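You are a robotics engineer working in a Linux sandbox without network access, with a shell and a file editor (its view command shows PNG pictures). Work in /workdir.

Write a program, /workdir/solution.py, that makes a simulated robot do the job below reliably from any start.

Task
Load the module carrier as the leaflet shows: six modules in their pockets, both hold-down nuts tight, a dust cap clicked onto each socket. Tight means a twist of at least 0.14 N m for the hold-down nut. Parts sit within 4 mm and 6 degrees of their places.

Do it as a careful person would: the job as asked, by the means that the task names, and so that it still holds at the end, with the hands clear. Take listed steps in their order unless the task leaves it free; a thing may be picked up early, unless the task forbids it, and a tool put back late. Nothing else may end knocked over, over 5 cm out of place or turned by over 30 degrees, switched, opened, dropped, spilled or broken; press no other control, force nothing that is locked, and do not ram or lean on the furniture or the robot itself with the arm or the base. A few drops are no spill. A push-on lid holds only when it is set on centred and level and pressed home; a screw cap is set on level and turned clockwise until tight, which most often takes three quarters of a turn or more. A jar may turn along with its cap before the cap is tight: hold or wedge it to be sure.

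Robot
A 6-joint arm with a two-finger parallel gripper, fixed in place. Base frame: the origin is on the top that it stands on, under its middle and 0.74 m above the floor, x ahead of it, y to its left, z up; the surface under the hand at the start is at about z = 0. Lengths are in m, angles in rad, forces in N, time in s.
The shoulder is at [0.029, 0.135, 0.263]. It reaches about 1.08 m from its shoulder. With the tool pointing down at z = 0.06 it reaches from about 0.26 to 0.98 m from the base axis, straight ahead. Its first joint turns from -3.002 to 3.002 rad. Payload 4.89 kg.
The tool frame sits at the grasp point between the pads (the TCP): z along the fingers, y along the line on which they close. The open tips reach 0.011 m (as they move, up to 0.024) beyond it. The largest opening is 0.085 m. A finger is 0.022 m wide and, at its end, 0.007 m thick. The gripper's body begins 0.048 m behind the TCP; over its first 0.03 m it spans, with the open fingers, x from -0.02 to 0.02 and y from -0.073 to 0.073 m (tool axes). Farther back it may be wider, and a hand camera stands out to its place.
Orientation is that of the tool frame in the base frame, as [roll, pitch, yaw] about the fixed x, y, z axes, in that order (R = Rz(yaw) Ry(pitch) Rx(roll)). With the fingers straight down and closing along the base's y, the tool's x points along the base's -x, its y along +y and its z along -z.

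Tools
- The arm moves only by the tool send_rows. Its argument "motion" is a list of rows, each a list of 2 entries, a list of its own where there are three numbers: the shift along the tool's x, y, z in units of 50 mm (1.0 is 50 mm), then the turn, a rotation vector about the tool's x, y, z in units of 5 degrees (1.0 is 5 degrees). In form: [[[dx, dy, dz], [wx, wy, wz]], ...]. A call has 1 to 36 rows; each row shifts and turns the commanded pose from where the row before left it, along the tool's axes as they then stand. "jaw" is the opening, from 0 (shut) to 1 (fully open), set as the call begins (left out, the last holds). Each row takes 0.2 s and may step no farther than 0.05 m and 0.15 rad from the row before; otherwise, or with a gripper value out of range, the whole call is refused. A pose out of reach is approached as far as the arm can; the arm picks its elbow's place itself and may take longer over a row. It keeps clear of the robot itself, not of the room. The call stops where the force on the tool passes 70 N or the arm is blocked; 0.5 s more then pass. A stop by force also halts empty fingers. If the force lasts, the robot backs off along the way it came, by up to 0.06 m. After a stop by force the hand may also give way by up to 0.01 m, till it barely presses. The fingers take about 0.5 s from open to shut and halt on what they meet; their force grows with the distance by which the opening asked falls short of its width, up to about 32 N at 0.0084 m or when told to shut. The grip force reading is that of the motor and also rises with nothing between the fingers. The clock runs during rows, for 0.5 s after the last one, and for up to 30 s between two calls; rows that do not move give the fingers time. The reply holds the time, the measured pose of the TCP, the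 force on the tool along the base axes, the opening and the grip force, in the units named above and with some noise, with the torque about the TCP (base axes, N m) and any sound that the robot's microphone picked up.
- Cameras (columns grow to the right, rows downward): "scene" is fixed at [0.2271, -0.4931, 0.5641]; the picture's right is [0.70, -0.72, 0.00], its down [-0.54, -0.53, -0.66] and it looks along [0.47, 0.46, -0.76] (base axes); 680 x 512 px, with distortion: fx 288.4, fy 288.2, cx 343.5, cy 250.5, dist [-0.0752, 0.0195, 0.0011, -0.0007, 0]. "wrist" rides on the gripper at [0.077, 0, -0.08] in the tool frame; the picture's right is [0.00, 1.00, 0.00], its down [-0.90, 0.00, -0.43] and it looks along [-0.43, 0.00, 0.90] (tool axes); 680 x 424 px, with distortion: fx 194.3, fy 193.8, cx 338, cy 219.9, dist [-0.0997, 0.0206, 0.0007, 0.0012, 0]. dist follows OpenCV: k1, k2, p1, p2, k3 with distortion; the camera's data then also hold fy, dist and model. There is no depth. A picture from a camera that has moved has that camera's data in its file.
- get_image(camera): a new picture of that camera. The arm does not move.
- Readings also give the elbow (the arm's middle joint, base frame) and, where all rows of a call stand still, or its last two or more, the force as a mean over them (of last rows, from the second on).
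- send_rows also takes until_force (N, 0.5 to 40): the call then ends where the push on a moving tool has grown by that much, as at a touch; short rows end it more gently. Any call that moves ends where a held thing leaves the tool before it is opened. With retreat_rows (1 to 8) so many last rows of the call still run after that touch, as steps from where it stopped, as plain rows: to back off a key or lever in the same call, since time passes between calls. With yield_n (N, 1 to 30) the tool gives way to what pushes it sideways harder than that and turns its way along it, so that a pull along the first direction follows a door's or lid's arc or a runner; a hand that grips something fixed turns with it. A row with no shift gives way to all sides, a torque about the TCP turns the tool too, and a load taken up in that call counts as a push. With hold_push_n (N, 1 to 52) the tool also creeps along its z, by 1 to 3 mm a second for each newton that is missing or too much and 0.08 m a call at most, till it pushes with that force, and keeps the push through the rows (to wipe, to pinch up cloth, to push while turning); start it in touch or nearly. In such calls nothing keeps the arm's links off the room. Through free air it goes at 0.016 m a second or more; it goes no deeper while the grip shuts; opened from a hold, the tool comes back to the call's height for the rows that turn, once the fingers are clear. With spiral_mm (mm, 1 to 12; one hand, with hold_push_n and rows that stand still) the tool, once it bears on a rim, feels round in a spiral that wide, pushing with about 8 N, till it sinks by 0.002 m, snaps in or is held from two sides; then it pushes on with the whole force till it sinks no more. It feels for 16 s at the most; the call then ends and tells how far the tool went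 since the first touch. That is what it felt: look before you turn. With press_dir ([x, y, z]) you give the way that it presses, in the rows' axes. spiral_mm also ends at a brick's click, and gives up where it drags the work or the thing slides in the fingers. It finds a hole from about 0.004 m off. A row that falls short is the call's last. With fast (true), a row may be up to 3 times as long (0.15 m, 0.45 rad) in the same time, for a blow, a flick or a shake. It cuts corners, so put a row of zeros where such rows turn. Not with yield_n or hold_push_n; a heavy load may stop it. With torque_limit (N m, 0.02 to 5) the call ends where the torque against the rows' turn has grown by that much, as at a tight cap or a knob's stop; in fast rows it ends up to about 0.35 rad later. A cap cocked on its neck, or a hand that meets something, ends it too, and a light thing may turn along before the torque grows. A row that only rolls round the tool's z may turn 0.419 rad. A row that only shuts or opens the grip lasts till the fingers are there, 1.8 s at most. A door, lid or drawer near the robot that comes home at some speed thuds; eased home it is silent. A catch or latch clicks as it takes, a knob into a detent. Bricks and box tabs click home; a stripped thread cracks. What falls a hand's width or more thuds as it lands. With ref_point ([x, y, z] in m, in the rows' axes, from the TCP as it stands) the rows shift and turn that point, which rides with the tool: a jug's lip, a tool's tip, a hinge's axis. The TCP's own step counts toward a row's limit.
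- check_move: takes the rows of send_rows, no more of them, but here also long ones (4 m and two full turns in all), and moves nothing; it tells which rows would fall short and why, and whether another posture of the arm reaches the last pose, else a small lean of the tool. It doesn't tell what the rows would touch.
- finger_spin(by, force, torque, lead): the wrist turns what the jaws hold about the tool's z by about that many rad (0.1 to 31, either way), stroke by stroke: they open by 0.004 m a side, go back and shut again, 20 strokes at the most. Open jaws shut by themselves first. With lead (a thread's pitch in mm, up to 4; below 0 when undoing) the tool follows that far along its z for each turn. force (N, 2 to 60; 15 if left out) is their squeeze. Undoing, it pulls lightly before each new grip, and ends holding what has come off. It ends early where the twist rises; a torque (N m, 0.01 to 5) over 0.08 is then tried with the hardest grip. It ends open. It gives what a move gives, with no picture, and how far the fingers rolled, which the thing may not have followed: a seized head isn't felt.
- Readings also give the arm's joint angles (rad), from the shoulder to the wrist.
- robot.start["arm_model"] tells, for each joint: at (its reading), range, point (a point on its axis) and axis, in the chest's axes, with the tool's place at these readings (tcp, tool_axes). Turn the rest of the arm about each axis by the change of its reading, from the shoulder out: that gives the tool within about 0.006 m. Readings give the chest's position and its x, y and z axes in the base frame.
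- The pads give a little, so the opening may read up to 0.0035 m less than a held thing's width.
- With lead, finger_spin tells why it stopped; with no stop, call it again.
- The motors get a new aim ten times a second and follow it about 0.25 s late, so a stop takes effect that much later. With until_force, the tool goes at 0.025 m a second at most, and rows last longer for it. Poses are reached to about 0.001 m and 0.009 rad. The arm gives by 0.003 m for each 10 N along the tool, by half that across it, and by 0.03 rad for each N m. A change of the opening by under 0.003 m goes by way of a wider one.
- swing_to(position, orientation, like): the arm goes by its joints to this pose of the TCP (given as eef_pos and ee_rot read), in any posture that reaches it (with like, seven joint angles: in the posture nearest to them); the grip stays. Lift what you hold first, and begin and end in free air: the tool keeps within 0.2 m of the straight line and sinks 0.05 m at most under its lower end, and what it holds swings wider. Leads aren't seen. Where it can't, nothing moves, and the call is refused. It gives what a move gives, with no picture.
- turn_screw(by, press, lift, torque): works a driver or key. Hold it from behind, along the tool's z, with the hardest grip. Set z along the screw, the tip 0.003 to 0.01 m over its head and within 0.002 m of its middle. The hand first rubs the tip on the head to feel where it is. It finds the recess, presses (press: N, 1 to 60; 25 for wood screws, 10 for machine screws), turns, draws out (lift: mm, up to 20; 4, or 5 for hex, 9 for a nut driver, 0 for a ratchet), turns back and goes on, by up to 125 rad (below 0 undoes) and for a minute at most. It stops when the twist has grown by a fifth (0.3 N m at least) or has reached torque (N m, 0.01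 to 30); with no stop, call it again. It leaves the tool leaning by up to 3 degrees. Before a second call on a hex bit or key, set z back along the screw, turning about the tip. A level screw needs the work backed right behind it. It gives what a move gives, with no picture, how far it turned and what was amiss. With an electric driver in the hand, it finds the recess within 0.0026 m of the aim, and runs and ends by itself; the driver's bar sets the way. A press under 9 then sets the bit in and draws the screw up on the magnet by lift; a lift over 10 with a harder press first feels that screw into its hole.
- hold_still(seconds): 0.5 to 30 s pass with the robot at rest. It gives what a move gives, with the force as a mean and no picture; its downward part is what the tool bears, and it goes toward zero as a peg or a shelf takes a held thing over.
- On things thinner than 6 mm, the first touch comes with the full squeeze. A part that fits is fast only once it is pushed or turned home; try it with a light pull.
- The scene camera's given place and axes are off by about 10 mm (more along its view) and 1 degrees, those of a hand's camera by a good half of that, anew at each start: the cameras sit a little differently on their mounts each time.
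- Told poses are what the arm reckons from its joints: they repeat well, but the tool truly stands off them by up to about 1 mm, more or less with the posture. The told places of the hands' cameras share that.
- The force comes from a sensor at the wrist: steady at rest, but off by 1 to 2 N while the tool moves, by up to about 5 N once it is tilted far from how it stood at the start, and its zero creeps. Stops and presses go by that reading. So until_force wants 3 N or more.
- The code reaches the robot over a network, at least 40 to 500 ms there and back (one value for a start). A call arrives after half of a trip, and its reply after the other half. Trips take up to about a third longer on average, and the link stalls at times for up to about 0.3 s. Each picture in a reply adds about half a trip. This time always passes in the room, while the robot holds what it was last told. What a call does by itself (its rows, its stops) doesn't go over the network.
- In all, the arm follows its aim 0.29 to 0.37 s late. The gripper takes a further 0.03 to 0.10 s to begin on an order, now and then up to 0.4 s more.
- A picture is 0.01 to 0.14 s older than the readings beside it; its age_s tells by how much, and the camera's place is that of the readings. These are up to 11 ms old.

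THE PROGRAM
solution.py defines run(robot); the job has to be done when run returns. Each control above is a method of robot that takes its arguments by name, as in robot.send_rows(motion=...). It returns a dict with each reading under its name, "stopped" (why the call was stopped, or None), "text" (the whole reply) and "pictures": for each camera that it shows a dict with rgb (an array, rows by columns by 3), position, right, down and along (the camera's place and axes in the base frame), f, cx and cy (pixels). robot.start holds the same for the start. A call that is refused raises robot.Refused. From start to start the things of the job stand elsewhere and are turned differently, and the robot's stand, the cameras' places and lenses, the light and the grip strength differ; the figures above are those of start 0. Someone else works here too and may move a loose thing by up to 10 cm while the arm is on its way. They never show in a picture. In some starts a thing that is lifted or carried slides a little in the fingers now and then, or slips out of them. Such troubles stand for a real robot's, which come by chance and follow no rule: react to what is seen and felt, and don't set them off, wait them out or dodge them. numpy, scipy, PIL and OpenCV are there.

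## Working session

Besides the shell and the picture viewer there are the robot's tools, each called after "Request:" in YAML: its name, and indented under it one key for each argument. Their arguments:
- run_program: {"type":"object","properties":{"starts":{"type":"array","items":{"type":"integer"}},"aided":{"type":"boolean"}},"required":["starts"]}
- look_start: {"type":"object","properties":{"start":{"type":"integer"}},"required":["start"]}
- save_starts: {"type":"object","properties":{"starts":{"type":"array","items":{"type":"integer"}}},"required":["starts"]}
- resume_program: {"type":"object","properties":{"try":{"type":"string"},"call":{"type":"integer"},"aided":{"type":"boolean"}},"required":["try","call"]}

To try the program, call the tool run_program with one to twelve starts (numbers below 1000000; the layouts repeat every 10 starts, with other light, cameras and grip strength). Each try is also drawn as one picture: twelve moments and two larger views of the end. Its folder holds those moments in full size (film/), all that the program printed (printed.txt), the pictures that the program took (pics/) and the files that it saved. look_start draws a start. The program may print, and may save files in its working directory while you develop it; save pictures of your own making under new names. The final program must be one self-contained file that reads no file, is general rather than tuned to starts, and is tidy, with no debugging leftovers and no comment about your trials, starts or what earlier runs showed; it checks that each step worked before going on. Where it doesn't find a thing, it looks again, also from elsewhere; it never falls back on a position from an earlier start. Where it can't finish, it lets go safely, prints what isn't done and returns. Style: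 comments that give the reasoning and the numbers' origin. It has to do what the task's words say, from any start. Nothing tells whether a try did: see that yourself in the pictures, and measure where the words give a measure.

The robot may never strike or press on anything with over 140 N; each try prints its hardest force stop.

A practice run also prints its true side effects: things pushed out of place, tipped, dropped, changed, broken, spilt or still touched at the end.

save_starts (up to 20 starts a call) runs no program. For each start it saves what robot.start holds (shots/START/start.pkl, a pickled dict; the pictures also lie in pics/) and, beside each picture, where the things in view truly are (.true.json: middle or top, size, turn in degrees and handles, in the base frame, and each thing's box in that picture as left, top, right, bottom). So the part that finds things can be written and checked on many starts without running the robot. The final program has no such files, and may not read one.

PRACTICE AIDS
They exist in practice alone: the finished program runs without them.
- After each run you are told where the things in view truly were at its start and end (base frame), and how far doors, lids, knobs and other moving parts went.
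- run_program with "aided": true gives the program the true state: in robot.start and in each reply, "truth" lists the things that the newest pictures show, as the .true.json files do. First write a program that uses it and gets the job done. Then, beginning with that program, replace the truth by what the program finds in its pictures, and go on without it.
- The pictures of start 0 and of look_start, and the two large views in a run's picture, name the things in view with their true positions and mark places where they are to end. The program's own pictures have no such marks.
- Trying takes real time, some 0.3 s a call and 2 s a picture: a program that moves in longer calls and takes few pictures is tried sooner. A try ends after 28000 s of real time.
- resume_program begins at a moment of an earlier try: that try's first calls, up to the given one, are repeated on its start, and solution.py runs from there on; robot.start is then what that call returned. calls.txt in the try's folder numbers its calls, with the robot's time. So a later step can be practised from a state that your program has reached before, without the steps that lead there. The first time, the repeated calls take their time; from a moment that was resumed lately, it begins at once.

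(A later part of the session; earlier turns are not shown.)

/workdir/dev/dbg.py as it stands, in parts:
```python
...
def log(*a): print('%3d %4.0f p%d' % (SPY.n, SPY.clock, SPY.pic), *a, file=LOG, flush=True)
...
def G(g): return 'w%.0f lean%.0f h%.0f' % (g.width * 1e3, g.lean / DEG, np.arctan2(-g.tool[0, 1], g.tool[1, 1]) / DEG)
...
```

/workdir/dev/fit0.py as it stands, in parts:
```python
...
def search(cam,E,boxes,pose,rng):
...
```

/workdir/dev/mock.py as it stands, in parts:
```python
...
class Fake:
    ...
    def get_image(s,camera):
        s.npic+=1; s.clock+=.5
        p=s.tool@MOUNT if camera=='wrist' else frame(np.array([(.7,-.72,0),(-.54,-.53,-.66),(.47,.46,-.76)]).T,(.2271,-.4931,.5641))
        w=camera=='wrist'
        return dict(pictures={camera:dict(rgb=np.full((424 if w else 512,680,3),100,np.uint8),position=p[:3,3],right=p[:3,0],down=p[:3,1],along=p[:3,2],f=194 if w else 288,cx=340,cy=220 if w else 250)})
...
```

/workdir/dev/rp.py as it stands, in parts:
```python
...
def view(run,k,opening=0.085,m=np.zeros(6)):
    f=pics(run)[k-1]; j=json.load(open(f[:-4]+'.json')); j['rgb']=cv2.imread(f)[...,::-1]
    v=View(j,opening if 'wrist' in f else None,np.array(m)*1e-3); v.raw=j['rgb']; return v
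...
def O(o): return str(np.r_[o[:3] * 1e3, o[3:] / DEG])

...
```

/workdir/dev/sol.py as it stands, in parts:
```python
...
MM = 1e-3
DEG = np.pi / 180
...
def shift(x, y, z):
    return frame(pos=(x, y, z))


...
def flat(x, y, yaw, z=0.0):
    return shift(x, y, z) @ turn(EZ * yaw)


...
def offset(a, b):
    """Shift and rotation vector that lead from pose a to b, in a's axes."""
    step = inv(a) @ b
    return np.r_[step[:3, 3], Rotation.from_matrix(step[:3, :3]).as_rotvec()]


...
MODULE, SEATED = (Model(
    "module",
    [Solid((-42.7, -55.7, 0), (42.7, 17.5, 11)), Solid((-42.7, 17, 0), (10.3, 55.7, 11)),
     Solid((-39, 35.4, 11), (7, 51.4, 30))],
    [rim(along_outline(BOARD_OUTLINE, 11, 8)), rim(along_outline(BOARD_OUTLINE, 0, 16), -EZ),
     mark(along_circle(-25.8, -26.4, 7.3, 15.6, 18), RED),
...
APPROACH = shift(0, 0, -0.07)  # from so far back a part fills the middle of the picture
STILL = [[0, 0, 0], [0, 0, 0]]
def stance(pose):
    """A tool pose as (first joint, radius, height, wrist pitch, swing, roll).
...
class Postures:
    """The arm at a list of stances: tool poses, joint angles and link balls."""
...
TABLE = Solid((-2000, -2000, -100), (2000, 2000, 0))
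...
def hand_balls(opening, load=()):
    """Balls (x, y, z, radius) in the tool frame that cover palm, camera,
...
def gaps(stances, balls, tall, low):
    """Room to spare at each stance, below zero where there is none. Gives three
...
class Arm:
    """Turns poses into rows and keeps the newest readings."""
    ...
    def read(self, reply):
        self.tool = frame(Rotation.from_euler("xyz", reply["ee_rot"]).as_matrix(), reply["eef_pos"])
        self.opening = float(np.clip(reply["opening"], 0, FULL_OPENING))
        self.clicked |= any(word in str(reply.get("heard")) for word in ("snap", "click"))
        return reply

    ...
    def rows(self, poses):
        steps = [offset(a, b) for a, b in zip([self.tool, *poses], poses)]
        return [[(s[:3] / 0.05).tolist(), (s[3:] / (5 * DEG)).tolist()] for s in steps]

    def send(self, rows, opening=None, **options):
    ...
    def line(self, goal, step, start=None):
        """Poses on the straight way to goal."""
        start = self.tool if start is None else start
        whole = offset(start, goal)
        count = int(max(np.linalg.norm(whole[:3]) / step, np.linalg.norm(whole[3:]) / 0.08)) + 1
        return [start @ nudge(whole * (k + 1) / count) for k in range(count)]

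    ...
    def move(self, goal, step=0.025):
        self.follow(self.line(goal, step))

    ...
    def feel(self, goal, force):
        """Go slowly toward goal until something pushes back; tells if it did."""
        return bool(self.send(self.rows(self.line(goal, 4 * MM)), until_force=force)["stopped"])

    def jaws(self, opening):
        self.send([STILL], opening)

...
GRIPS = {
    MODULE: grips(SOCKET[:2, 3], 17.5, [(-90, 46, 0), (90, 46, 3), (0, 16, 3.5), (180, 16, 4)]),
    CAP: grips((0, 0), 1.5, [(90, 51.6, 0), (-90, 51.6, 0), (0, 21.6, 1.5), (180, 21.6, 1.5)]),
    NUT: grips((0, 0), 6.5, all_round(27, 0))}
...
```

```bash
cd /workdir/dev; python3 - <<'E'
from rp import *
G([view((12,48),k).raw.copy() for k in (40,41,42,43,44,45)],3,'/workdir/pics/a.png')
E
```

```text
(no output)
```

View /workdir/pics/a.png

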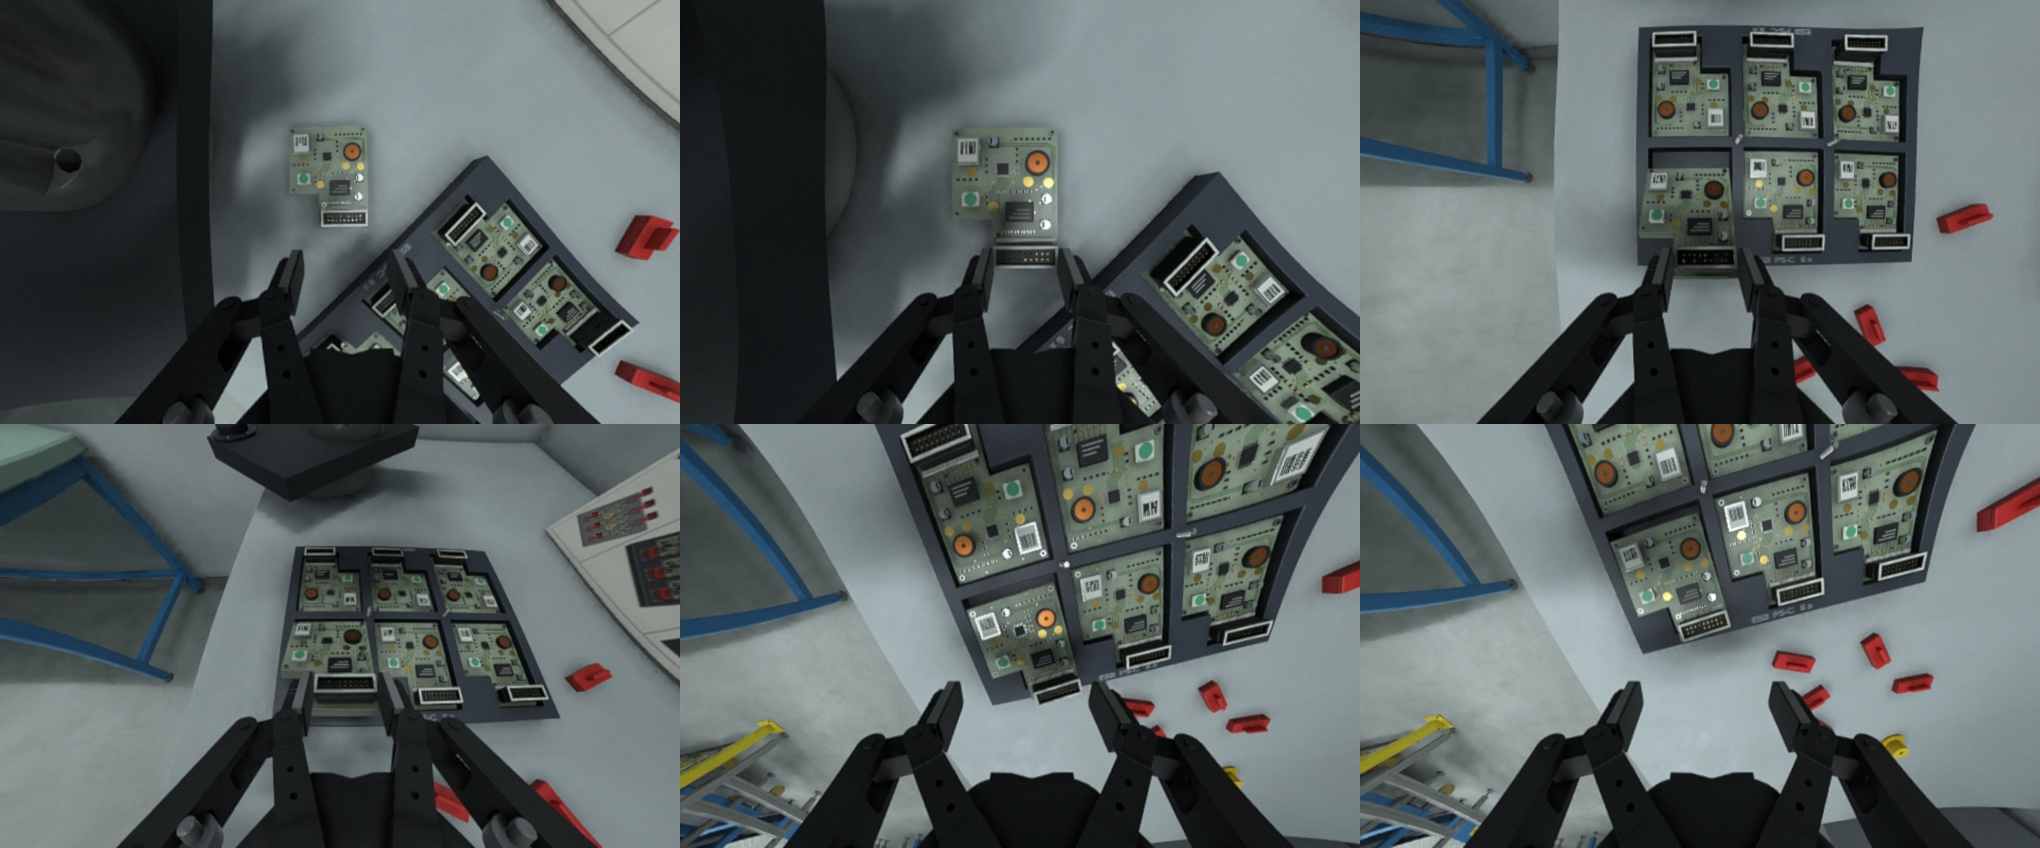

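```bash
cd /workdir/dev; python3 - <<'E'
from rp import *
ims=[view((12,46),k).raw.copy() for k in (76,77,79,81,86,92)]
G(ims,3,'/workdir/pics/a.png')
for k in (40,41):
    v=view((12,48),k); print(k,v.tool[:3,3]*1000,np.round(stance(v.tool),3))
g=[g for g in GRIPS[MODULE] if round(g.lean/DEG)==22 and g.width>.04]
for g in g:
    t=flat(.2471,-.04,-178.8*DEG)@g.tool; print(t[:3,3]*1000,np.round(stance(t),3),Postures([stance(t)]).joints, gaps([stance(t)],hand_balls(g.opening),[],[TABLE])[1]*1000)
print(O(offset(view((12,48),40).tool,view((12,48),41).tool)))
E
grep -n "plan put module (0.24" ../runs/011_start28/log.txt; grep -A3 "plan put module (0.24" ../runs/011_start28/log.txt | grep take; sed -n '186,204p' ../runs/012_start46/log.txt | cut -c1-170
```

```text
40 [ 263.78 -116.65  107.01] [-1.27  0.17  0.11  0.36  1.47  0.28]
41 [263.99 -92.01  50.47] [-1.23  0.15  0.05  0.37  1.46  0.3 ]
[264.13 -88.92  41.8 ] [-1.23  0.15  0.04  0.37  1.45  0.3 ] [[-1.23  0.14  2.78  2.55  1.45  0.3 ]] [[ 56.8  113.94  45.4  114.51  79.16 192.3  113.94]]
[263.88 -77.19  41.8 ] [-0.66  0.21  0.04 -0.25  1.87 -2.29] [[-0.66  1.03  3.02  4.3   1.87 -2.29]] [[ 91.24 137.27  44.15  91.02  -3.38 181.13 162.63]]
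[ 1.94  0.53 61.64  0.36  0.46 -0.84]
78:104  287 p36 plan put module (0.2460 -0.0380 0.0000 y-178.6 t0.0) w46 lean30 h90  err [-1.  2.  0.] yaw -0.6 truetilt 0 
80:106  292 p37 plan put module (0.2477 -0.0409 0.0000 y-178.8 t0.0) w46 lean22 h90  err [ 0.7 -0.9  0. ] yaw -0.8 truetilt 0 
111  303 p38 take held-nominal [-0.3 -2.6 -5.1  0.   0.3 -0.1] 0.92 op 0.0459 
228  779 p71 seated cap 2 True [-0.1  0.1  0.   0.  -0.  -0.1] 0.98  
228  779 p71 step ======== cap 2 fastened True 
228  779 p71 plan put cap (0.4446 0.0810 0.0000 y120.3 t0.0) w52 lean0 h-90   
230  782 p72 notice cccc 
230  782 p72 plan put cap (0.4442 0.0813 0.0000 y119.6 t0.0) w52 lean0 h-90   
235  792 p73 take held-nominal [ 0.   0.3 -0.5  0.2  0.2  0.1] 0.93 op 0.0516 
237  796 p74 check_hold ['0.93', '0.53'] held-nominal [ 0.   0.3 -0.5  0.2  0.2  0.1]  
237  796 p74 track_carrier (0.6795 0.2182 0.0007 y-137.1 t0.3) 0.93 
237  796 p74 seated module 3 True [ 1.7  1.4 -0.4 -0.   0.   0.1] 0.96  
239  798 p75 check_hold ['0.96', '0.93'] held-nominal [ 0.   0.3 -0.5  0.2  0.2  0.1]  
239  798 p75 track_carrier (0.6795 0.2181 0.0007 y-137.1 t0.3) 0.83 
239  798 p75 seated module 3 True [-0.1 -0.1 -0.1 -0.  -0.   0.1] 0.98  
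241  801 p75    stop stopped in row 4: the force on the tool changed by as much a snap [-1.6, -0.1, 1.2]
241  801 p75 lower short -0.4 xy [ 0.3  0.5 -0.4  0.1 -0.   0.2] 
242  802 p75    stop stopped in row 2: the force on the tool changed by as much a  [-1.2, 0.7, 1.9]
245  806 p76 track_carrier (0.6797 0.2183 0.0004 y-137.1 t0.3) 1.00 
245  806 p76 seated module 3 True [-0.3  0.2  1.1 -0.   0.  -0.1] 0.99  
245  806 p76 seated cap 3 True [ 0.1  0.2  0.   0.  -0.  -0.1] 0.96  
245  806 p76 step ======== cap 3 fastened True [1.6s]
```

View /workdir/pics/a.png

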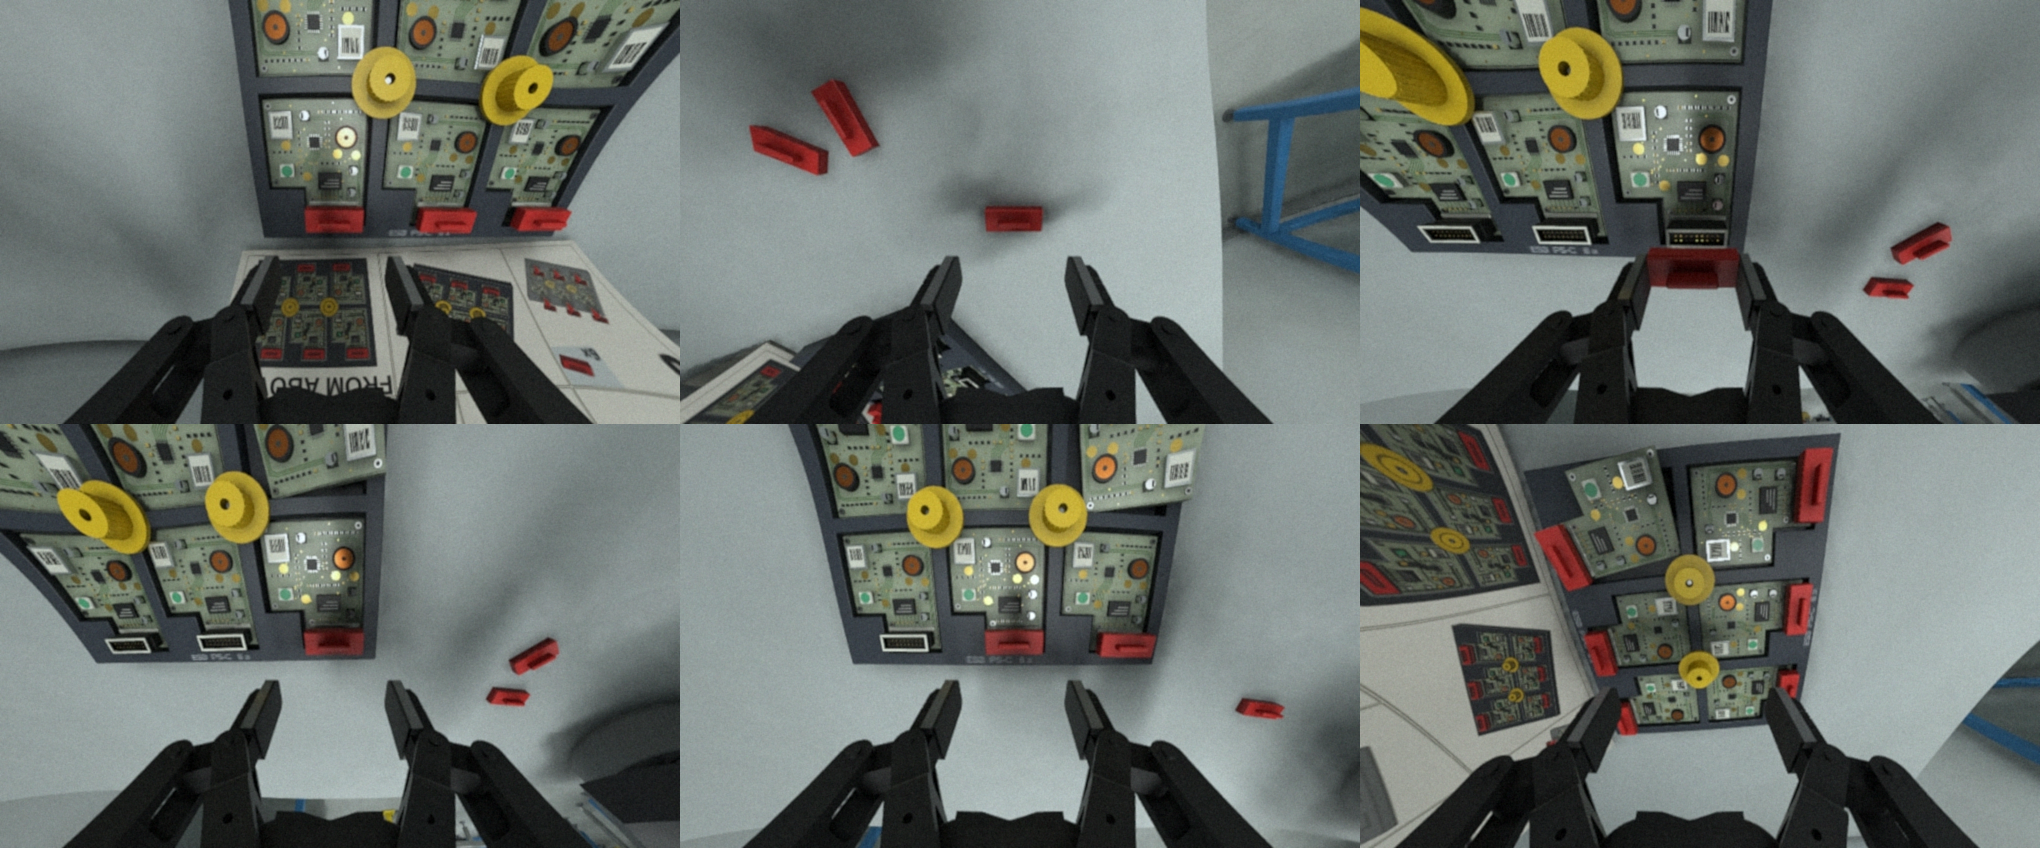

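```bash
cd /workdir; grep -h "send_rows eef" runs/012_start46/log.txt | cut -c1-900; echo; grep -c "send_rows eef" runs/01[012]_*/log.txt | tr '\n' ' '; echo; grep -h "lower short" runs/01[012]_*/log.txt | awk '{print ($6>3)}' | sort | uniq -c; cat runs/012_start46/printed.txt | head -3; ls runs/012_start46/film; grep "track_carrier" runs/012_start46/log.txt | awk '{print $1,$3,$5,$6,$8}' | uniq -f2 | head -60 | tr '\n' ';'
```

```text
259  831 p80     send_rows eef_pos: [0.5209, 0.2162, 0.0498] | ft_force: [-0.5, 0.0, 1.9] | mean force: [2.64, 1.22, 5.72] | wrist_torque: [0.03, -0.09, -0.02] | opening: 0.0516 | finger_force: 29.2 | the tool went since the first touch: [0.0005, -0.0006, -0.0048] | heard: snap | stopped in row 3: it sank and bears again, or is held from two sides; the commanded pose is now the measured one
294  890 p90     send_rows eef_pos: [0.674, 0.3647, 0.0544] | ft_force: [-2.0, -0.8, 1.9] | mean force: [-4.31, -1.98, 6.49] | wrist_torque: [-0.09, -0.27, 0.07] | opening: 0.0216 | finger_force: 28.7 | the tool went since the first touch: [-0.0006, -0.0002, -0.0006] | heard: snap | stopped in row 3: it sank and bears again, or is held from two sides; the commanded pose is now the measured one

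runs/010_start3/log.txt:1 runs/010_start6/log.txt:0 runs/010_start7/log.txt:1 runs/010_start9/log.txt:0 runs/011_start20/log.txt:0 runs/011_start21/log.txt:0 runs/011_start22/log.txt:0 runs/011_start24/log.txt:0 runs/011_start25/log.txt:0 runs/011_start28/log.txt:1 runs/011_start29/log.txt:2 runs/011_start31/log.txt:0 runs/011_start32/log.txt:0 runs/011_start34/log.txt:0 runs/011_start36/log.txt:0 runs/011_start37/log.txt:0 runs/012_start40/log.txt:0 runs/012_start41/log.txt:0 runs/012_start42/log.txt:0 runs/012_start43/log.txt:0 runs/012_start44/log.txt:0 runs/012_start45/log.txt:1 runs/012_start46/log.txt:2 runs/012_start47/log.txt:0 runs/012_start48/log.txt:0 runs/012_start49/log.txt:0 
    301 0
      8 1
module 3: module 3 does not show in its place
module 3: no module was found
module 3: no module was found
00_0s.png
01_80s.png
02_137s.png
03_197s.png
04_320s.png
05_690s.png
06_1049s.png
07_1299s.png
08_1560s.png
09_1766s.png
10_2079s.png
11_2462s.png
31 p15 (0.6754 0.2145 y-136.9;33 p16 (0.6753 0.2147 y-136.9;38 p17 (0.6756 0.2143 y-136.9;47 p20 (0.6753 0.2146 y-136.9;49 p21 (0.6752 0.2146 y-136.9;54 p22 (0.6754 0.2142 y-136.9;63 p25 (0.6754 0.2140 y-136.9;65 p26 (0.6753 0.2139 y-136.9;70 p27 (0.6757 0.2141 y-136.9;79 p30 (0.6754 0.2141 y-136.8;81 p31 (0.6753 0.2139 y-136.8;86 p32 (0.6756 0.2142 y-136.9;109 p37 (0.6753 0.2139 y-136.9;111 p38 (0.6752 0.2140 y-136.9;116 p39 (0.6755 0.2141 y-136.9;135 p44 (0.6750 0.2139 y-136.9;137 p45 (0.6747 0.2140 y-137.0;142 p46 (0.6747 0.2143 y-136.9;144 p47 (0.6754 0.2143 y-136.8;153 p50 (0.6751 0.2143 y-137.0;155 p51 (0.6751 0.2143 y-136.9;160 p52 (0.6754 0.2142 y-136.9;162 p53 (0.6755 0.2144 y-136.9;169 p54 (0.6747 0.2144 y-136.8;178 p57 (0.6747 0.2142 y-136.8;180 p58 (0.6749 0.2142 y-136.8;185 p59 (0.6749 0.2143 y-136.8;187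 p60 (0.6753 0.2144 y-136.7;194 p61 (0.6800 0.2181 y-137.1;203 p64 (0.6796 0.2183 y-137.1;205 p65 (0.6793 0.2184 y-137.2;211 p66 (0.6796 0.2182 y-137.1;220 p69 (0.6798 0.2184 y-137.1;222 p70 (0.6797 0.2184 y-137.2;228 p71 (0.6796 0.2184 y-137.1;237 p74 (0.6795 0.2182 y-137.1;239 p75 (0.6795 0.2181 y-137.1;245 p76 (0.6797 0.2183 y-137.1;254 p79 (0.6796 0.2181 y-137.2;256 p80 (0.6796 0.2178 y-137.2;263 p81 (0.6858 0.2233 y-134.8;272 p84 (0.6858 0.2236 y-134.7;274 p85 (0.6856 0.2235 y-134.8;280 p86 (0.6859 0.2236 y-134.7;289 p89 (0.6859 0.2235 y-134.7;291 p90 (0.6858 0.2235 y-134.7;298 p91 (0.6859 0.2236 y-134.7;300 p92 (0.6860 0.2235 y-134.7;303 p94 (0.6860 0.2233 y-134.7;
```

```bash
cd /workdir; cat > dev/x1.py <<'E'

def run(robot):
    np.set_printoptions(precision=4, suppress=True)
    arm = Arm(robot)
    def show(tag):
        r = robot.get_image(camera="wrist")
        print(tag, np.array(r["eef_pos"]), [(t["name"][:9], t["centre"], t["yaw"], t["tilt"]) for t in r["truth"] if "carrier" in t["name"] or ("module" in t["name"] and t["centre"][1] < 0.13)])
    show("start")
    r = arm.send([STILL] * 3, hold_push_n=10, spiral_mm=3, press_dir=(-arm.tool[2, :3]).tolist()); print(r["stopped"], r.get("heard"))
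    show("spiral")
    arm.feel(shift(0, 0, -8 * MM) @ arm.tool, 10); show("press")
    arm.jaws(0.0636); show("open")
    arm.move(arm.tool @ APPROACH, 0.015); show("back")
E
cat dev/sol.py dev/x1.py > solution.py; sed -n '254,264p' runs/012_start46/calls.txt
```

```text
254 823.9 s get_image
255 825.8 s send_rows
256 826.0 s get_image
257 827.5 s send_rows
258 828.8 s send_rows
259 831.4 s send_rows
260 832.6 s send_rows
261 833.8 s send_rows
262 835.9 s send_rows
263 836.0 s get_image
264 841.6 s send_rows
```

Request:
resume_program:
  try: "012_start46"
  call: 258
  aided: true

```text
start 46: the program crashed; ended at 829 s after 1 calls; force stops 0; side effects: ct cap2 is still touched; picture: runs/013_start46/film.png
truly, at the start (base frame, m): module carrier middle [0.675, 0.214, 0.02], turned -137.0 degrees; tested control module middle [0.574, 0.502, 0.015], turned -33.0 degrees; tested control module middle [0.834, 0.677, 0.015], turned -75.0 degrees; tested control module middle [0.889, 0.378, 0.015], turned -160.0 degrees; tested control module middle [0.975, 0.524, 0.015], turned 149.0 degrees; tested control module middle [0.53, 0.014, 0.015], turned -131.0 degrees; tested control module middle [0.442, -0.185, 0.015], turned 44.0 degrees; dust cap middle [0.455, 0.352, 0.011], turned -60.0 degrees; dust cap middle [0.387, 0.183, 0.011], turned 65.0 degrees; dust cap middle [0.334, 0.275, 0.011], turned -74.0 degrees; dust cap middle [0.288, 0.123, 0.011], turned -144.0 degrees; dust cap middle [0.443, 0.082, 0.011], turned 120.0 degrees; dust cap middle [0.325, 0.072, 0.011], turned 82.0 degrees; hold-down nut middle [0.406, 0.035, 0.011], turned 41.0 degrees; hold-down nut middle [0.276, -0.078, 0.011], turned -28.0 degrees
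truly, at the end (base frame, m): module carrier middle [0.679, 0.218, 0.02], turned -137.0 degrees; tested control module middle [0.799, 0.243, 0.021], turned -137.0 degrees; tested control module middle [0.713, 0.336, 0.021], turned 43.0 degrees; tested control module middle [0.559, 0.193, 0.021], turned 43.0 degrees; tested control module middle [0.638, 0.265, 0.021], turned 43.0 degrees; tested control module middle [0.725, 0.171, 0.021], turned -138.0 degrees; tested control module middle [0.647, 0.099, 0.021], turned -137.0 degrees; dust cap middle [0.841, 0.221, 0.039], turned -137.0 degrees; dust cap middle [0.766, 0.15, 0.039], turned 42.0 degrees; dust cap middle [0.518, 0.215, 0.045], turned 43.0 degrees; dust cap middle [0.288, 0.123, 0.011], turned -144.0 degrees; dust cap middle [0.325, 0.072, 0.011], turned 82.0 degrees; hold-down nut middle [0.717, 0.253, 0.034], turned 60.0 degrees; hold-down nut middle [0.641, 0.183, 0.034], turned -131.0 degrees; leaflet middle [0.862, 0.042, 0.133], turned -135.0 degrees
Traceback (most recent call last):
  File "solution.py", line 1830, in run
    show("start")
    ~~~~^^^^^^^^^
  File "solution.py", line 1829, in show
    print(tag, np.array(r["eef_pos"]), [(t["name"][:9], t["centre"], t["yaw"], t["tilt"]) for t in r["truth"] if "carrier" in t["name"] or ("module" in t["name"] and t["centre"][1] < 0.13)])
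                        ~^^^^^^^^^^^
KeyError: 'eef_pos'
```

```bash
cd /workdir; sed -i 's/np.array(r\["eef_pos"\])/arm.tool[:3, 3]/; s/if "carrier" in t\["name"\] or .*)\])$/if "carrier" in t["name"] or ("module" in t["name"] and t["centre"][1] < 0.2) or ("cap" in t["name"] and 0.5 < t["centre"][0] < 0.55)])/' dev/x1.py; grep -n print dev/x1.py; cat dev/sol.py dev/x1.py > solution.py
```

```text
3:    np.set_printoptions(precision=4, suppress=True)
7:        print(tag, arm.tool[:3, 3], [(t["name"][:9], t["centre"], t["yaw"], t["tilt"]) for t in r["truth"] if "carrier" in t["name"] or ("module" in t["name"] and t["centre"][1] < 0.2) or ("cap" in t["name"] and 0.5 < t["centre"][0] < 0.55)])
9:    r = arm.send([STILL] * 3, hold_push_n=10, spiral_mm=3, press_dir=(-arm.tool[2, :3]).tolist()); print(r["stopped"], r.get("heard"))
```

Request:
resume_program:
  try: "012_start46"
  call: 258
  aided: true

```text
start 46: the program ran to its end; ended at 836 s after 9 calls; force stops 0; side effects: none; picture: runs/014_start46/film.png
truly, at the start (base frame, m): module carrier middle [0.675, 0.214, 0.02], turned -137.0 degrees; tested control module middle [0.574, 0.502, 0.015], turned -33.0 degrees; tested control module middle [0.834, 0.677, 0.015], turned -75.0 degrees; tested control module middle [0.889, 0.378, 0.015], turned -160.0 degrees; tested control module middle [0.975, 0.524, 0.015], turned 149.0 degrees; tested control module middle [0.53, 0.014, 0.015], turned -131.0 degrees; tested control module middle [0.442, -0.185, 0.015], turned 44.0 degrees; dust cap middle [0.455, 0.352, 0.011], turned -60.0 degrees; dust cap middle [0.387, 0.183, 0.011], turned 65.0 degrees; dust cap middle [0.334, 0.275, 0.011], turned -74.0 degrees; dust cap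 middle [0.288, 0.123, 0.011], turned -144.0 degrees; dust cap middle [0.443, 0.082, 0.011], turned 120.0 degrees; dust cap middle [0.325, 0.072, 0.011], turned 82.0 degrees; hold-down nut middle [0.406, 0.035, 0.011], turned 41.0 degrees; hold-down nut middle [0.276, -0.078, 0.011], turned -28.0 degrees
truly, at the end (base frame, m): module carrier middle [0.679, 0.218, 0.02], turned -137.0 degrees; tested control module middle [0.799, 0.243, 0.021], turned -137.0 degrees; tested control module middle [0.713, 0.336, 0.021], turned 43.0 degrees; tested control module middle [0.559, 0.193, 0.021], turned 43.0 degrees; tested control module middle [0.638, 0.265, 0.021], turned 43.0 degrees; tested control module middle [0.725, 0.171, 0.021], turned -138.0 degrees; tested control module middle [0.647, 0.099, 0.021], turned -137.0 degrees; dust cap middle [0.841, 0.221, 0.039], turned -137.0 degrees; dust cap middle [0.518, 0.215, 0.039], turned 43.0 degrees; dust cap middle [0.288, 0.123, 0.011], turned -144.0 degrees; dust cap middle [0.325, 0.072, 0.011], turned 82.0 degrees; hold-down nut middle [0.717, 0.253, 0.034], turned 60.0 degrees; hold-down nut middle [0.641, 0.183, 0.034], turned -131.0 degrees; leaflet middle [0.862, 0.042, 0.133], turned -135.0 degrees
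start [0.5174 0.2154 0.0566] [('module ca', [0.679, 0.218, 0.02], -137.0, 0), ('tested co', [0.559, 0.193, 0.021], 43.0, 0), ('tested co', [0.725, 0.171, 0.021], -138.0, 0), ('tested co', [0.647, 0.099, 0.021], -137.0, 0), ('dust cap', [0.518, 0.215, 0.045], 43.0, 0)]
stopped in row 3: it sank and bears again, or is held from two sides; the commanded pose is now the measured one snap
spiral [0.5173 0.2154 0.0505] [('module ca', [0.679, 0.218, 0.02], -137.0, 0), ('tested co', [0.559, 0.193, 0.021], 43.0, 0), ('tested co', [0.725, 0.171, 0.021], -138.0, 0), ('tested co', [0.647, 0.099, 0.021], -137.0, 0), ('dust cap', [0.518, 0.215, 0.039], 43.0, 0)]
press [0.5173 0.2154 0.0505] [('module ca', [0.679, 0.218, 0.02], -137.0, 0), ('tested co', [0.559, 0.193, 0.021], 43.0, 0), ('tested co', [0.725, 0.171, 0.021], -138.0, 0), ('tested co', [0.647, 0.099, 0.021], -137.0, 0), ('dust cap', [0.518, 0.215, 0.039], 43.0, 0)]
open [0.5173 0.2154 0.0505] [('module ca', [0.679, 0.218, 0.02], -137.0, 0), ('tested co', [0.559, 0.193, 0.021], 43.0, 0), ('tested co', [0.725, 0.171, 0.021], -138.0, 0), ('tested co', [0.647, 0.099, 0.021], -137.0, 0), ('dust cap', [0.518, 0.215, 0.039], 43.0, 0)]
back [0.5167 0.2146 0.1204] [('module ca', [0.679, 0.218, 0.02], -137.0, 0), ('tested co', [0.559, 0.193, 0.021], 43.0, 0), ('tested co', [0.725, 0.171, 0.021], -138.0, 0), ('tested co', [0.647, 0.099, 0.021], -137.0, 0), ('dust cap', [0.518, 0.215, 0.039], 43.0, 0)]
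```

```bash
cd /workdir; sed -i '/^    show("start")/d' dev/x1.py; cat dev/sol.py dev/x1.py > solution.py
```

```text
(no output)
```

Request:
resume_program:
  try: "012_start46"
  call: 258
  aided: true

```text
start 46: the program ran to its end; ended at 837 s after 8 calls; force stops 0; side effects: none; picture: runs/015_start46/film.png
truly, at the start (base frame, m): module carrier middle [0.675, 0.214, 0.02], turned -137.0 degrees; tested control module middle [0.574, 0.502, 0.015], turned -33.0 degrees; tested control module middle [0.834, 0.677, 0.015], turned -75.0 degrees; tested control module middle [0.889, 0.378, 0.015], turned -160.0 degrees; tested control module middle [0.975, 0.524, 0.015], turned 149.0 degrees; tested control module middle [0.53, 0.014, 0.015], turned -131.0 degrees; tested control module middle [0.442, -0.185, 0.015], turned 44.0 degrees; dust cap middle [0.455, 0.352, 0.011], turned -60.0 degrees; dust cap middle [0.387, 0.183, 0.011], turned 65.0 degrees; dust cap middle [0.334, 0.275, 0.011], turned -74.0 degrees; dust cap middle [0.288, 0.123, 0.011], turned -144.0 degrees; dust cap middle [0.443, 0.082, 0.011], turned 120.0 degrees; dust cap middle [0.325, 0.072, 0.011], turned 82.0 degrees; hold-down nut middle [0.406, 0.035, 0.011], turned 41.0 degrees; hold-down nut middle [0.276, -0.078, 0.011], turned -28.0 degrees
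truly, at the end (base frame, m): module carrier middle [0.685, 0.224, 0.02], turned -135.0 degrees; tested control module middle [0.804, 0.253, 0.021], turned -135.0 degrees; tested control module middle [0.714, 0.343, 0.021], turned 45.0 degrees; tested control module middle [0.565, 0.195, 0.021], turned 45.0 degrees; tested control module middle [0.641, 0.269, 0.021], turned 45.0 degrees; tested control module middle [0.731, 0.179, 0.021], turned -135.0 degrees; tested control module middle [0.655, 0.1, 0.035], turned -128.0 degrees; dust cap middle [0.846, 0.233, 0.039], turned -135.0 degrees; dust cap middle [0.774, 0.16, 0.039], turned 45.0 degrees; dust cap middle [0.522, 0.215, 0.039], turned 44.0 degrees; dust cap middle [0.288, 0.123, 0.011], turned -144.0 degrees; dust cap middle [0.325, 0.072, 0.011], turned 82.0 degrees; hold-down nut middle [0.721, 0.26, 0.034], turned 63.0 degrees; hold-down nut middle [0.649, 0.187, 0.034], turned -128.0 degrees; leaflet middle [0.862, 0.042, 0.133], turned -135.0 degrees
stopped in row 3: it sank and bears again, or is held from two sides; the commanded pose is now the measured one snap
spiral [0.521  0.2162 0.0499] [('module ca', [0.685, 0.224, 0.02], -135.0, 0), ('tested co', [0.564, 0.196, 0.023], 45.0, 2), ('tested co', [0.731, 0.179, 0.021], -135.0, 0), ('tested co', [0.655, 0.099, 0.035], -128.0, 13), ('dust cap', [0.521, 0.216, 0.039], 44.0, 3)]
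press [0.5209 0.2163 0.0499] [('module ca', [0.685, 0.224, 0.02], -135.0, 0), ('tested co', [0.564, 0.196, 0.023], 45.0, 3), ('tested co', [0.731, 0.179, 0.021], -135.0, 0), ('tested co', [0.655, 0.1, 0.035], -128.0, 13), ('dust cap', [0.521, 0.216, 0.039], 44.0, 3)]
open [0.5208 0.2164 0.0499] [('module ca', [0.685, 0.224, 0.02], -135.0, 0), ('tested co', [0.565, 0.195, 0.021], 45.0, 0), ('tested co', [0.731, 0.179, 0.021], -135.0, 0), ('tested co', [0.655, 0.1, 0.035], -128.0, 13), ('dust cap', [0.522, 0.215, 0.039], 44.0, 0)]
back [0.5207 0.2157 0.1197] [('module ca', [0.685, 0.224, 0.02], -135.0, 0), ('tested co', [0.565, 0.195, 0.021], 45.0, 0), ('tested co', [0.731, 0.179, 0.021], -135.0, 0), ('tested co', [0.655, 0.1, 0.035], -128.0, 13), ('dust cap', [0.522, 0.215, 0.039], 44.0, 0)]
```

```bash
cd /workdir; python3 - <<'E'
s=open('dev/x1.py').read()
i=s.index('    r = arm.send([STILL] * 3, hold')
s=s[:i]+'''    r = arm.send(arm.rows(arm.line(shift(0, 0, -10 * MM) @ arm.tool, 4 * MM)), until_force=10); print(r["stopped"], r.get("heard"), r["ft_force"])
    show("push")
    for k in range(4):
        r = arm.send([STILL] * 3, hold_push_n=10, spiral_mm=3, press_dir=(-arm.tool[2, :3]).tolist()); print(r["stopped"][:70], r.get("heard"), r["clock"], arm.tool[:3, 3])
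    show("spirals")
    arm.jaws(0.0636)
    arm.move(arm.tool @ APPROACH, 0.015)
'''
open('dev/x1.py','w').write(s)
E
cat dev/sol.py dev/x1.py > solution.py; grep -h -B1 "send_rows eef" runs/01[012]_*/log.txt | sed 's/ft_force.*the tool went/ went/; s/; the commanded.*//' | cut -c1-200
```

```text
299  839 p87 lower short 6.5 xy [ 1.1 -0.2  6.5  0.1  0.1 -0.2] 
300  842 p87     send_rows eef_pos: [0.2391, -0.2098, 0.0501] |  went since the first touch: [0.0002, 0.0008, -0.0021] | heard: snap | stopped in row 3: it sank and bears again, or is held from two si
--
281  785 p65 lower short 7.5 xy [ 0.6 -0.3  7.5  0.2 -0.1 -0. ] 
282  788 p65     send_rows eef_pos: [0.0926, -0.2542, 0.053] |  went since the first touch: [-0.0002, 0.0002, -0.0007] | heard: snap | stopped in row 3: it sank and bears again, or is held from two si
--
271  947 p85 lower short 6.6 xy [-0.6 -0.1  6.6 -0.1  0.1  0.1] 
272  950 p85     send_rows eef_pos: [0.4166, -0.3619, 0.0508] |  went since the first touch: [0.0002, -0.0001, -0.0007] | heard: snap | stopped in row 3: it sank and bears again, or is held from two s
--
174  338 p52 lower short 9.6 xy [-0.3  0.4  9.6  0.1  0.1 -0.1] 
175  340 p52     send_rows eef_pos: [0.3046, -0.2887, 0.0591] |  went since the first touch: [-0.0003, 0.0011, -0.0092] | stopped in row 3: it sank and bears again, or is held from two sides
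--
324  894 p89 lower short 7.1 xy [-0.2 -0.2  7.1  0.1 -0.  -0. ] 
325  896 p89     send_rows eef_pos: [0.4163, -0.4211, 0.052] |  went since the first touch: [0.0, 0.0002, -0.0007] | heard: snap | stopped in row 3: it sank and bears again, or is held from two sides
--
132  284 p46 lower short 8.0 xy [ 0.2 -0.1  8.   0.  -0.1 -0.1] 
133  289 p46     send_rows eef_pos: [0.3274, -0.3676, 0.0592] |  went since the first touch: [0.0001, 0.0001, 0.0] | stopped in row 3: it sank and bears again, or is held from two sides
--
258  829 p80 lower short 5.9 xy [-0.6 -0.1  5.9 -0.1  0.2  0. ] 
259  831 p80     send_rows eef_pos: [0.5209, 0.2162, 0.0498] |  went since the first touch: [0.0005, -0.0006, -0.0048] | heard: snap | stopped in row 3: it sank and bears again, or is held from two si
--
293  888 p90 lower short 5.7 xy [-0.2 -0.1  5.7 -0.1 -0.1  0.1] 
294  890 p90     send_rows eef_pos: [0.674, 0.3647, 0.0544] |  went since the first touch: [-0.0006, -0.0002, -0.0006] | heard: snap | stopped in row 3: it sank and bears again, or is held from two si
```

Request:
resume_program:
  try: "012_start46"
  call: 258
  aided: true

```text
start 46: the program crashed; ended at 855 s after 4 calls; force stops 0; side effects: ct cap2 is still touched; picture: runs/016_start46/film.png
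truly, at the start (base frame, m): module carrier middle [0.675, 0.214, 0.02], turned -137.0 degrees; tested control module middle [0.574, 0.502, 0.015], turned -33.0 degrees; tested control module middle [0.834, 0.677, 0.015], turned -75.0 degrees; tested control module middle [0.889, 0.378, 0.015], turned -160.0 degrees; tested control module middle [0.975, 0.524, 0.015], turned 149.0 degrees; tested control module middle [0.53, 0.014, 0.015], turned -131.0 degrees; tested control module middle [0.442, -0.185, 0.015], turned 44.0 degrees; dust cap middle [0.455, 0.352, 0.011], turned -60.0 degrees; dust cap middle [0.387, 0.183, 0.011], turned 65.0 degrees; dust cap middle [0.334, 0.275, 0.011], turned -74.0 degrees; dust cap middle [0.288, 0.123, 0.011], turned -144.0 degrees; dust cap middle [0.443, 0.082, 0.011], turned 120.0 degrees; dust cap middle [0.325, 0.072, 0.011], turned 82.0 degrees; hold-down nut middle [0.406, 0.035, 0.011], turned 41.0 degrees; hold-down nut middle [0.276, -0.078, 0.011], turned -28.0 degrees
truly, at the end (base frame, m): module carrier middle [0.679, 0.219, 0.02], turned -137.0 degrees; tested control module middle [0.799, 0.243, 0.021], turned -138.0 degrees; tested control module middle [0.714, 0.336, 0.021], turned 43.0 degrees; tested control module middle [0.559, 0.195, 0.022], turned 43.0 degrees; tested control module middle [0.638, 0.266, 0.021], turned 42.0 degrees; tested control module middle [0.724, 0.172, 0.021], turned -138.0 degrees; tested control module middle [0.645, 0.101, 0.021], turned -137.0 degrees; dust cap middle [0.84, 0.221, 0.039], turned -138.0 degrees; dust cap middle [0.765, 0.15, 0.039], turned 42.0 degrees; dust cap middle [0.517, 0.216, 0.039], turned 43.0 degrees; dust cap middle [0.288, 0.123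, 0.011], turned -144.0 degrees; dust cap middle [0.325, 0.072, 0.011], turned 82.0 degrees; hold-down nut middle [0.717, 0.254, 0.034], turned 60.0 degrees; hold-down nut middle [0.641, 0.184, 0.034], turned -131.0 degrees; leaflet middle [0.862, 0.042, 0.133], turned -135.0 degrees
stopped in row 3: the force on the tool changed by as much as was asked; the commanded pose now lies on the row's line, as far along as the tool got snap [-1.4, -0.2, 2.2]
push [0.5174 0.2155 0.0506] [('module ca', [0.679, 0.218, 0.02], -137.0, 0), ('tested co', [0.559, 0.193, 0.021], 43.0, 0), ('tested co', [0.725, 0.171, 0.021], -138.0, 0), ('tested co', [0.647, 0.099, 0.021], -137.0, 0), ('dust cap', [0.518, 0.215, 0.039], 43.0, 1)]
stopped in row 3: it sank and bears again, or is held from two sides;  None 837.4 [0.516  0.2187 0.0506]
Traceback (most recent call last):
  File "solution.py", line 1833, in run
    r = arm.send([STILL] * 3, hold_push_n=10, spiral_mm=3, press_dir=(-arm.tool[2, :3]).tolist()); print(r["stopped"][:70], r.get("heard"), r["clock"], arm.tool[:3, 3])
                                                                                                         ~~~~~~~~~~~~^^^^^
TypeError: 'NoneType' object is not subscriptable
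```

```bash
cd /workdir; python3 - <<'E'
import glob,re,numpy as np
for f in sorted(glob.glob('runs/01[012]_*/log.txt')):
    last=None
    for l in open(f):
        m=re.search(r'(take|check_hold).*held-nominal \[(.*?)\]',l)
        if m:
            v=np.array(m.group(2).split(),float)
            if m.group(1)=='take':
                if abs(v[2])>2: print(f[5:16],'TAKE',l.strip()[:110])
            elif last is not None and np.abs(v-last).max()>.3: print(f[5:16],l.strip()[:150])
            last=v
        if '!!' in l and ('left' in l or 'slipped' in l): print(f[5:16],l.strip()[:70])
E
```

```text
010_start9/ 60  152 p23 !! take a move ended early (stopped in row 7: the held thi
010_start9/ 73  176 p27 check_hold ['0.64', '0.85'] held-nominal [ 0.1  1.3 -3.8  2.5  0.4  0.4] err [0.2 0.2 0.2] yaw 0.7 truetilt 4
010_start9/ 106  251 p37 check_hold ['0.71', '0.94'] held-nominal [ 0.3  0.7 -1.7  1.8 -0.2  0.3] err [-1.7  0.7  0.5] yaw 0.6 truetilt 2
010_start9/ 145  317 p43 !! take a move ended early (stopped in row 7: the held th
011_start20 265  797 p84 check_hold ['0.97', '0.97'] held-nominal [ 0.   0.4 -3.4 -0.1  0.2 -0. ] err [0.1 0.9 0. ] yaw 0.3 truetilt 0
011_start21 81  196 p30 check_hold ['0.63', '0.95'] held-nominal [-0.3  0.8 -1.2  2.4  0.2 -0.3] err [-0.3 -0.8  0.2] yaw -0.5 truetilt 2
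011_start21 202  719 p66 check_hold ['1.00', '0.98'] held-nominal [-0.1  0.3 -2.7  0.3  0.   0.2] err [-0.9 -0.1 -0.4] yaw -0.0 truetilt 0
011_start21 270  830 p86 check_hold ['0.93', '1.00'] held-nominal [-0.   0.2 -2.3  0.   0.2 -0.1] err [-0.7 -0.1 -0.1] yaw 0.0 truetilt 0
011_start22 63  157 p23 !! travel a move ended early (stopped in row 14: the held 
011_start22 76  180 p27 check_hold ['0.57', '0.90'] held-nominal [ 0.   1.5 -3.   3.7  0.3  0.1] err [0.6 1.1 0. ] yaw -0.0 truetilt 4
011_start22 140  298 p43 !! take a move ended early (stopped in row 7: the held th
011_start24 116  248 p44 check_hold ['0.51', '0.89'] held-nominal [ 1.1  2.1 -0.7  1.1  0.5  2.5] err [-6.2  0.9 -0.8] yaw 8.0 truetilt 1
011_start28 TAKE 111  303 p38 take held-nominal [-0.3 -2.6 -5.1  0.   0.3 -0.1] 0.92 op 0.0459
011_start29 196  519 p58 check_hold ['0.81', '0.91'] held-nominal [-0.4 -0.1  2.  -0.   0.  -0. ] err [ 0.6 -1.2  0.1] yaw 0.0 truetilt 0
011_start29 221  700 p65 check_hold ['0.93', '0.98'] held-nominal [-0.  -0.8 -3.4 -0.  -0.  -0.1] err [ 0.4 -0.7 -0.6] yaw -0.4 truetilt 1
011_start29 237  727 p69 !! travel a move ended early (stopped in row 12: the held
011_start29 293  837 p81 !! travel a move ended early (stopped in row 7: the held 
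011_start29 306  864 p84 !! travel a move ended early (stopped in row 17: the held
011_start29 359  946 p99 check_hold ['0.98', '0.98'] held-nominal [ 0.   0.7 -3.   0.1  0.1 -0. ] err [ 0.2 -0.8 -0. ] yaw 0.3 truetilt 0
011_start34 57  143 p23 check_hold ['0.72', '0.85'] held-nominal [-0.2 -0.1 -1.5  1.2  0.1 -0. ] err [ 0.1  0.6 -0.2] yaw 0.6 truetilt 2
011_start36 65  176 p25 !! lower the module slipped out of the fingers
011_start36 80  212 p30 check_hold ['0.55', '0.78'] held-nominal [-2.  -0.4 -1.8  0.2  2.6 -0.3] err [ 0.6  0.1 -0.5] yaw -0.2 truetilt 2
012_start40 TAKE 63  194 p25 take held-nominal [-0.5 -1.1  2.1 -0.1  0.2  0.1] 0.85 op 0.0459
012_start40 TAKE 79  228 p30 take held-nominal [-0.1 -0.2  2.1 -0.2 -0.1  0.4] 0.85 op 0.0459
012_start40 TAKE 96  264 p35 take held-nominal [-0.3 -0.5  2.5  0.   0.3  0.3] 0.88 op 0.0459
012_start40 TAKE 157  543 p53 take held-nominal [-0.8 -0.5  2.2 -0.1 -0.2  0. ] 0.91 op 0.0263
012_start40 TAKE 182  738 p60 take held-nominal [ 0.  -1.2  2.5 -0.3  0.1  0.1] 1.00 op 0.0514
012_start40 268  910 p85 !! travel a move ended early (stopped in row 17: the held
012_start40 TAKE 281  943 p89 take held-nominal [-0.3 -4.5  2.1 -0.4 -0.1  0.1] 0.93 op 0.0514
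012_start41 106  257 p36 check_hold ['0.58', '0.95'] held-nominal [-0.4  1.3 -3.7  4.1  0.1 -0. ]
012_start42 TAKE 117  276 p38 take held-nominal [ 2.2 -0.1 -2.9  0.  -0.2  0. ] 0.88 op 0.0158
012_start44 99  213 p35 check_hold ['0.60', '0.84'] held-nominal [-0.4  1.4 -1.6  2.6 -0.2 -0. ]
012_start47 96  211 p26 check_hold ['0.54', '0.90'] held-nominal [-0.1  1.8 -3.3  3.   0.2  0.1]
012_start47 110  235 p30 !! take a move ended early (stopped in row 7: the held th
012_start47 138  315 p38 !! travel a move ended early (stopped in row 15: the held
012_start48 TAKE 117  306 p41 take held-nominal [-0.1 -2.7 -8.9  0.2  0.2  0.2] 0.96 op 0.0461
012_start48 120  310 p42 check_hold ['0.38', '0.92'] held-nominal [ -0.2  17.9 -30.5  28.2  -0.1   0.1]
012_start48 122  314 p43 check_hold ['0.39', '0.90'] held-nominal [ -0.3  37.9 -38.3  48.9  -0.    0.2]
012_start48 123  317 p43 !! put a move ended early (stopped in row 8: the held thi
```

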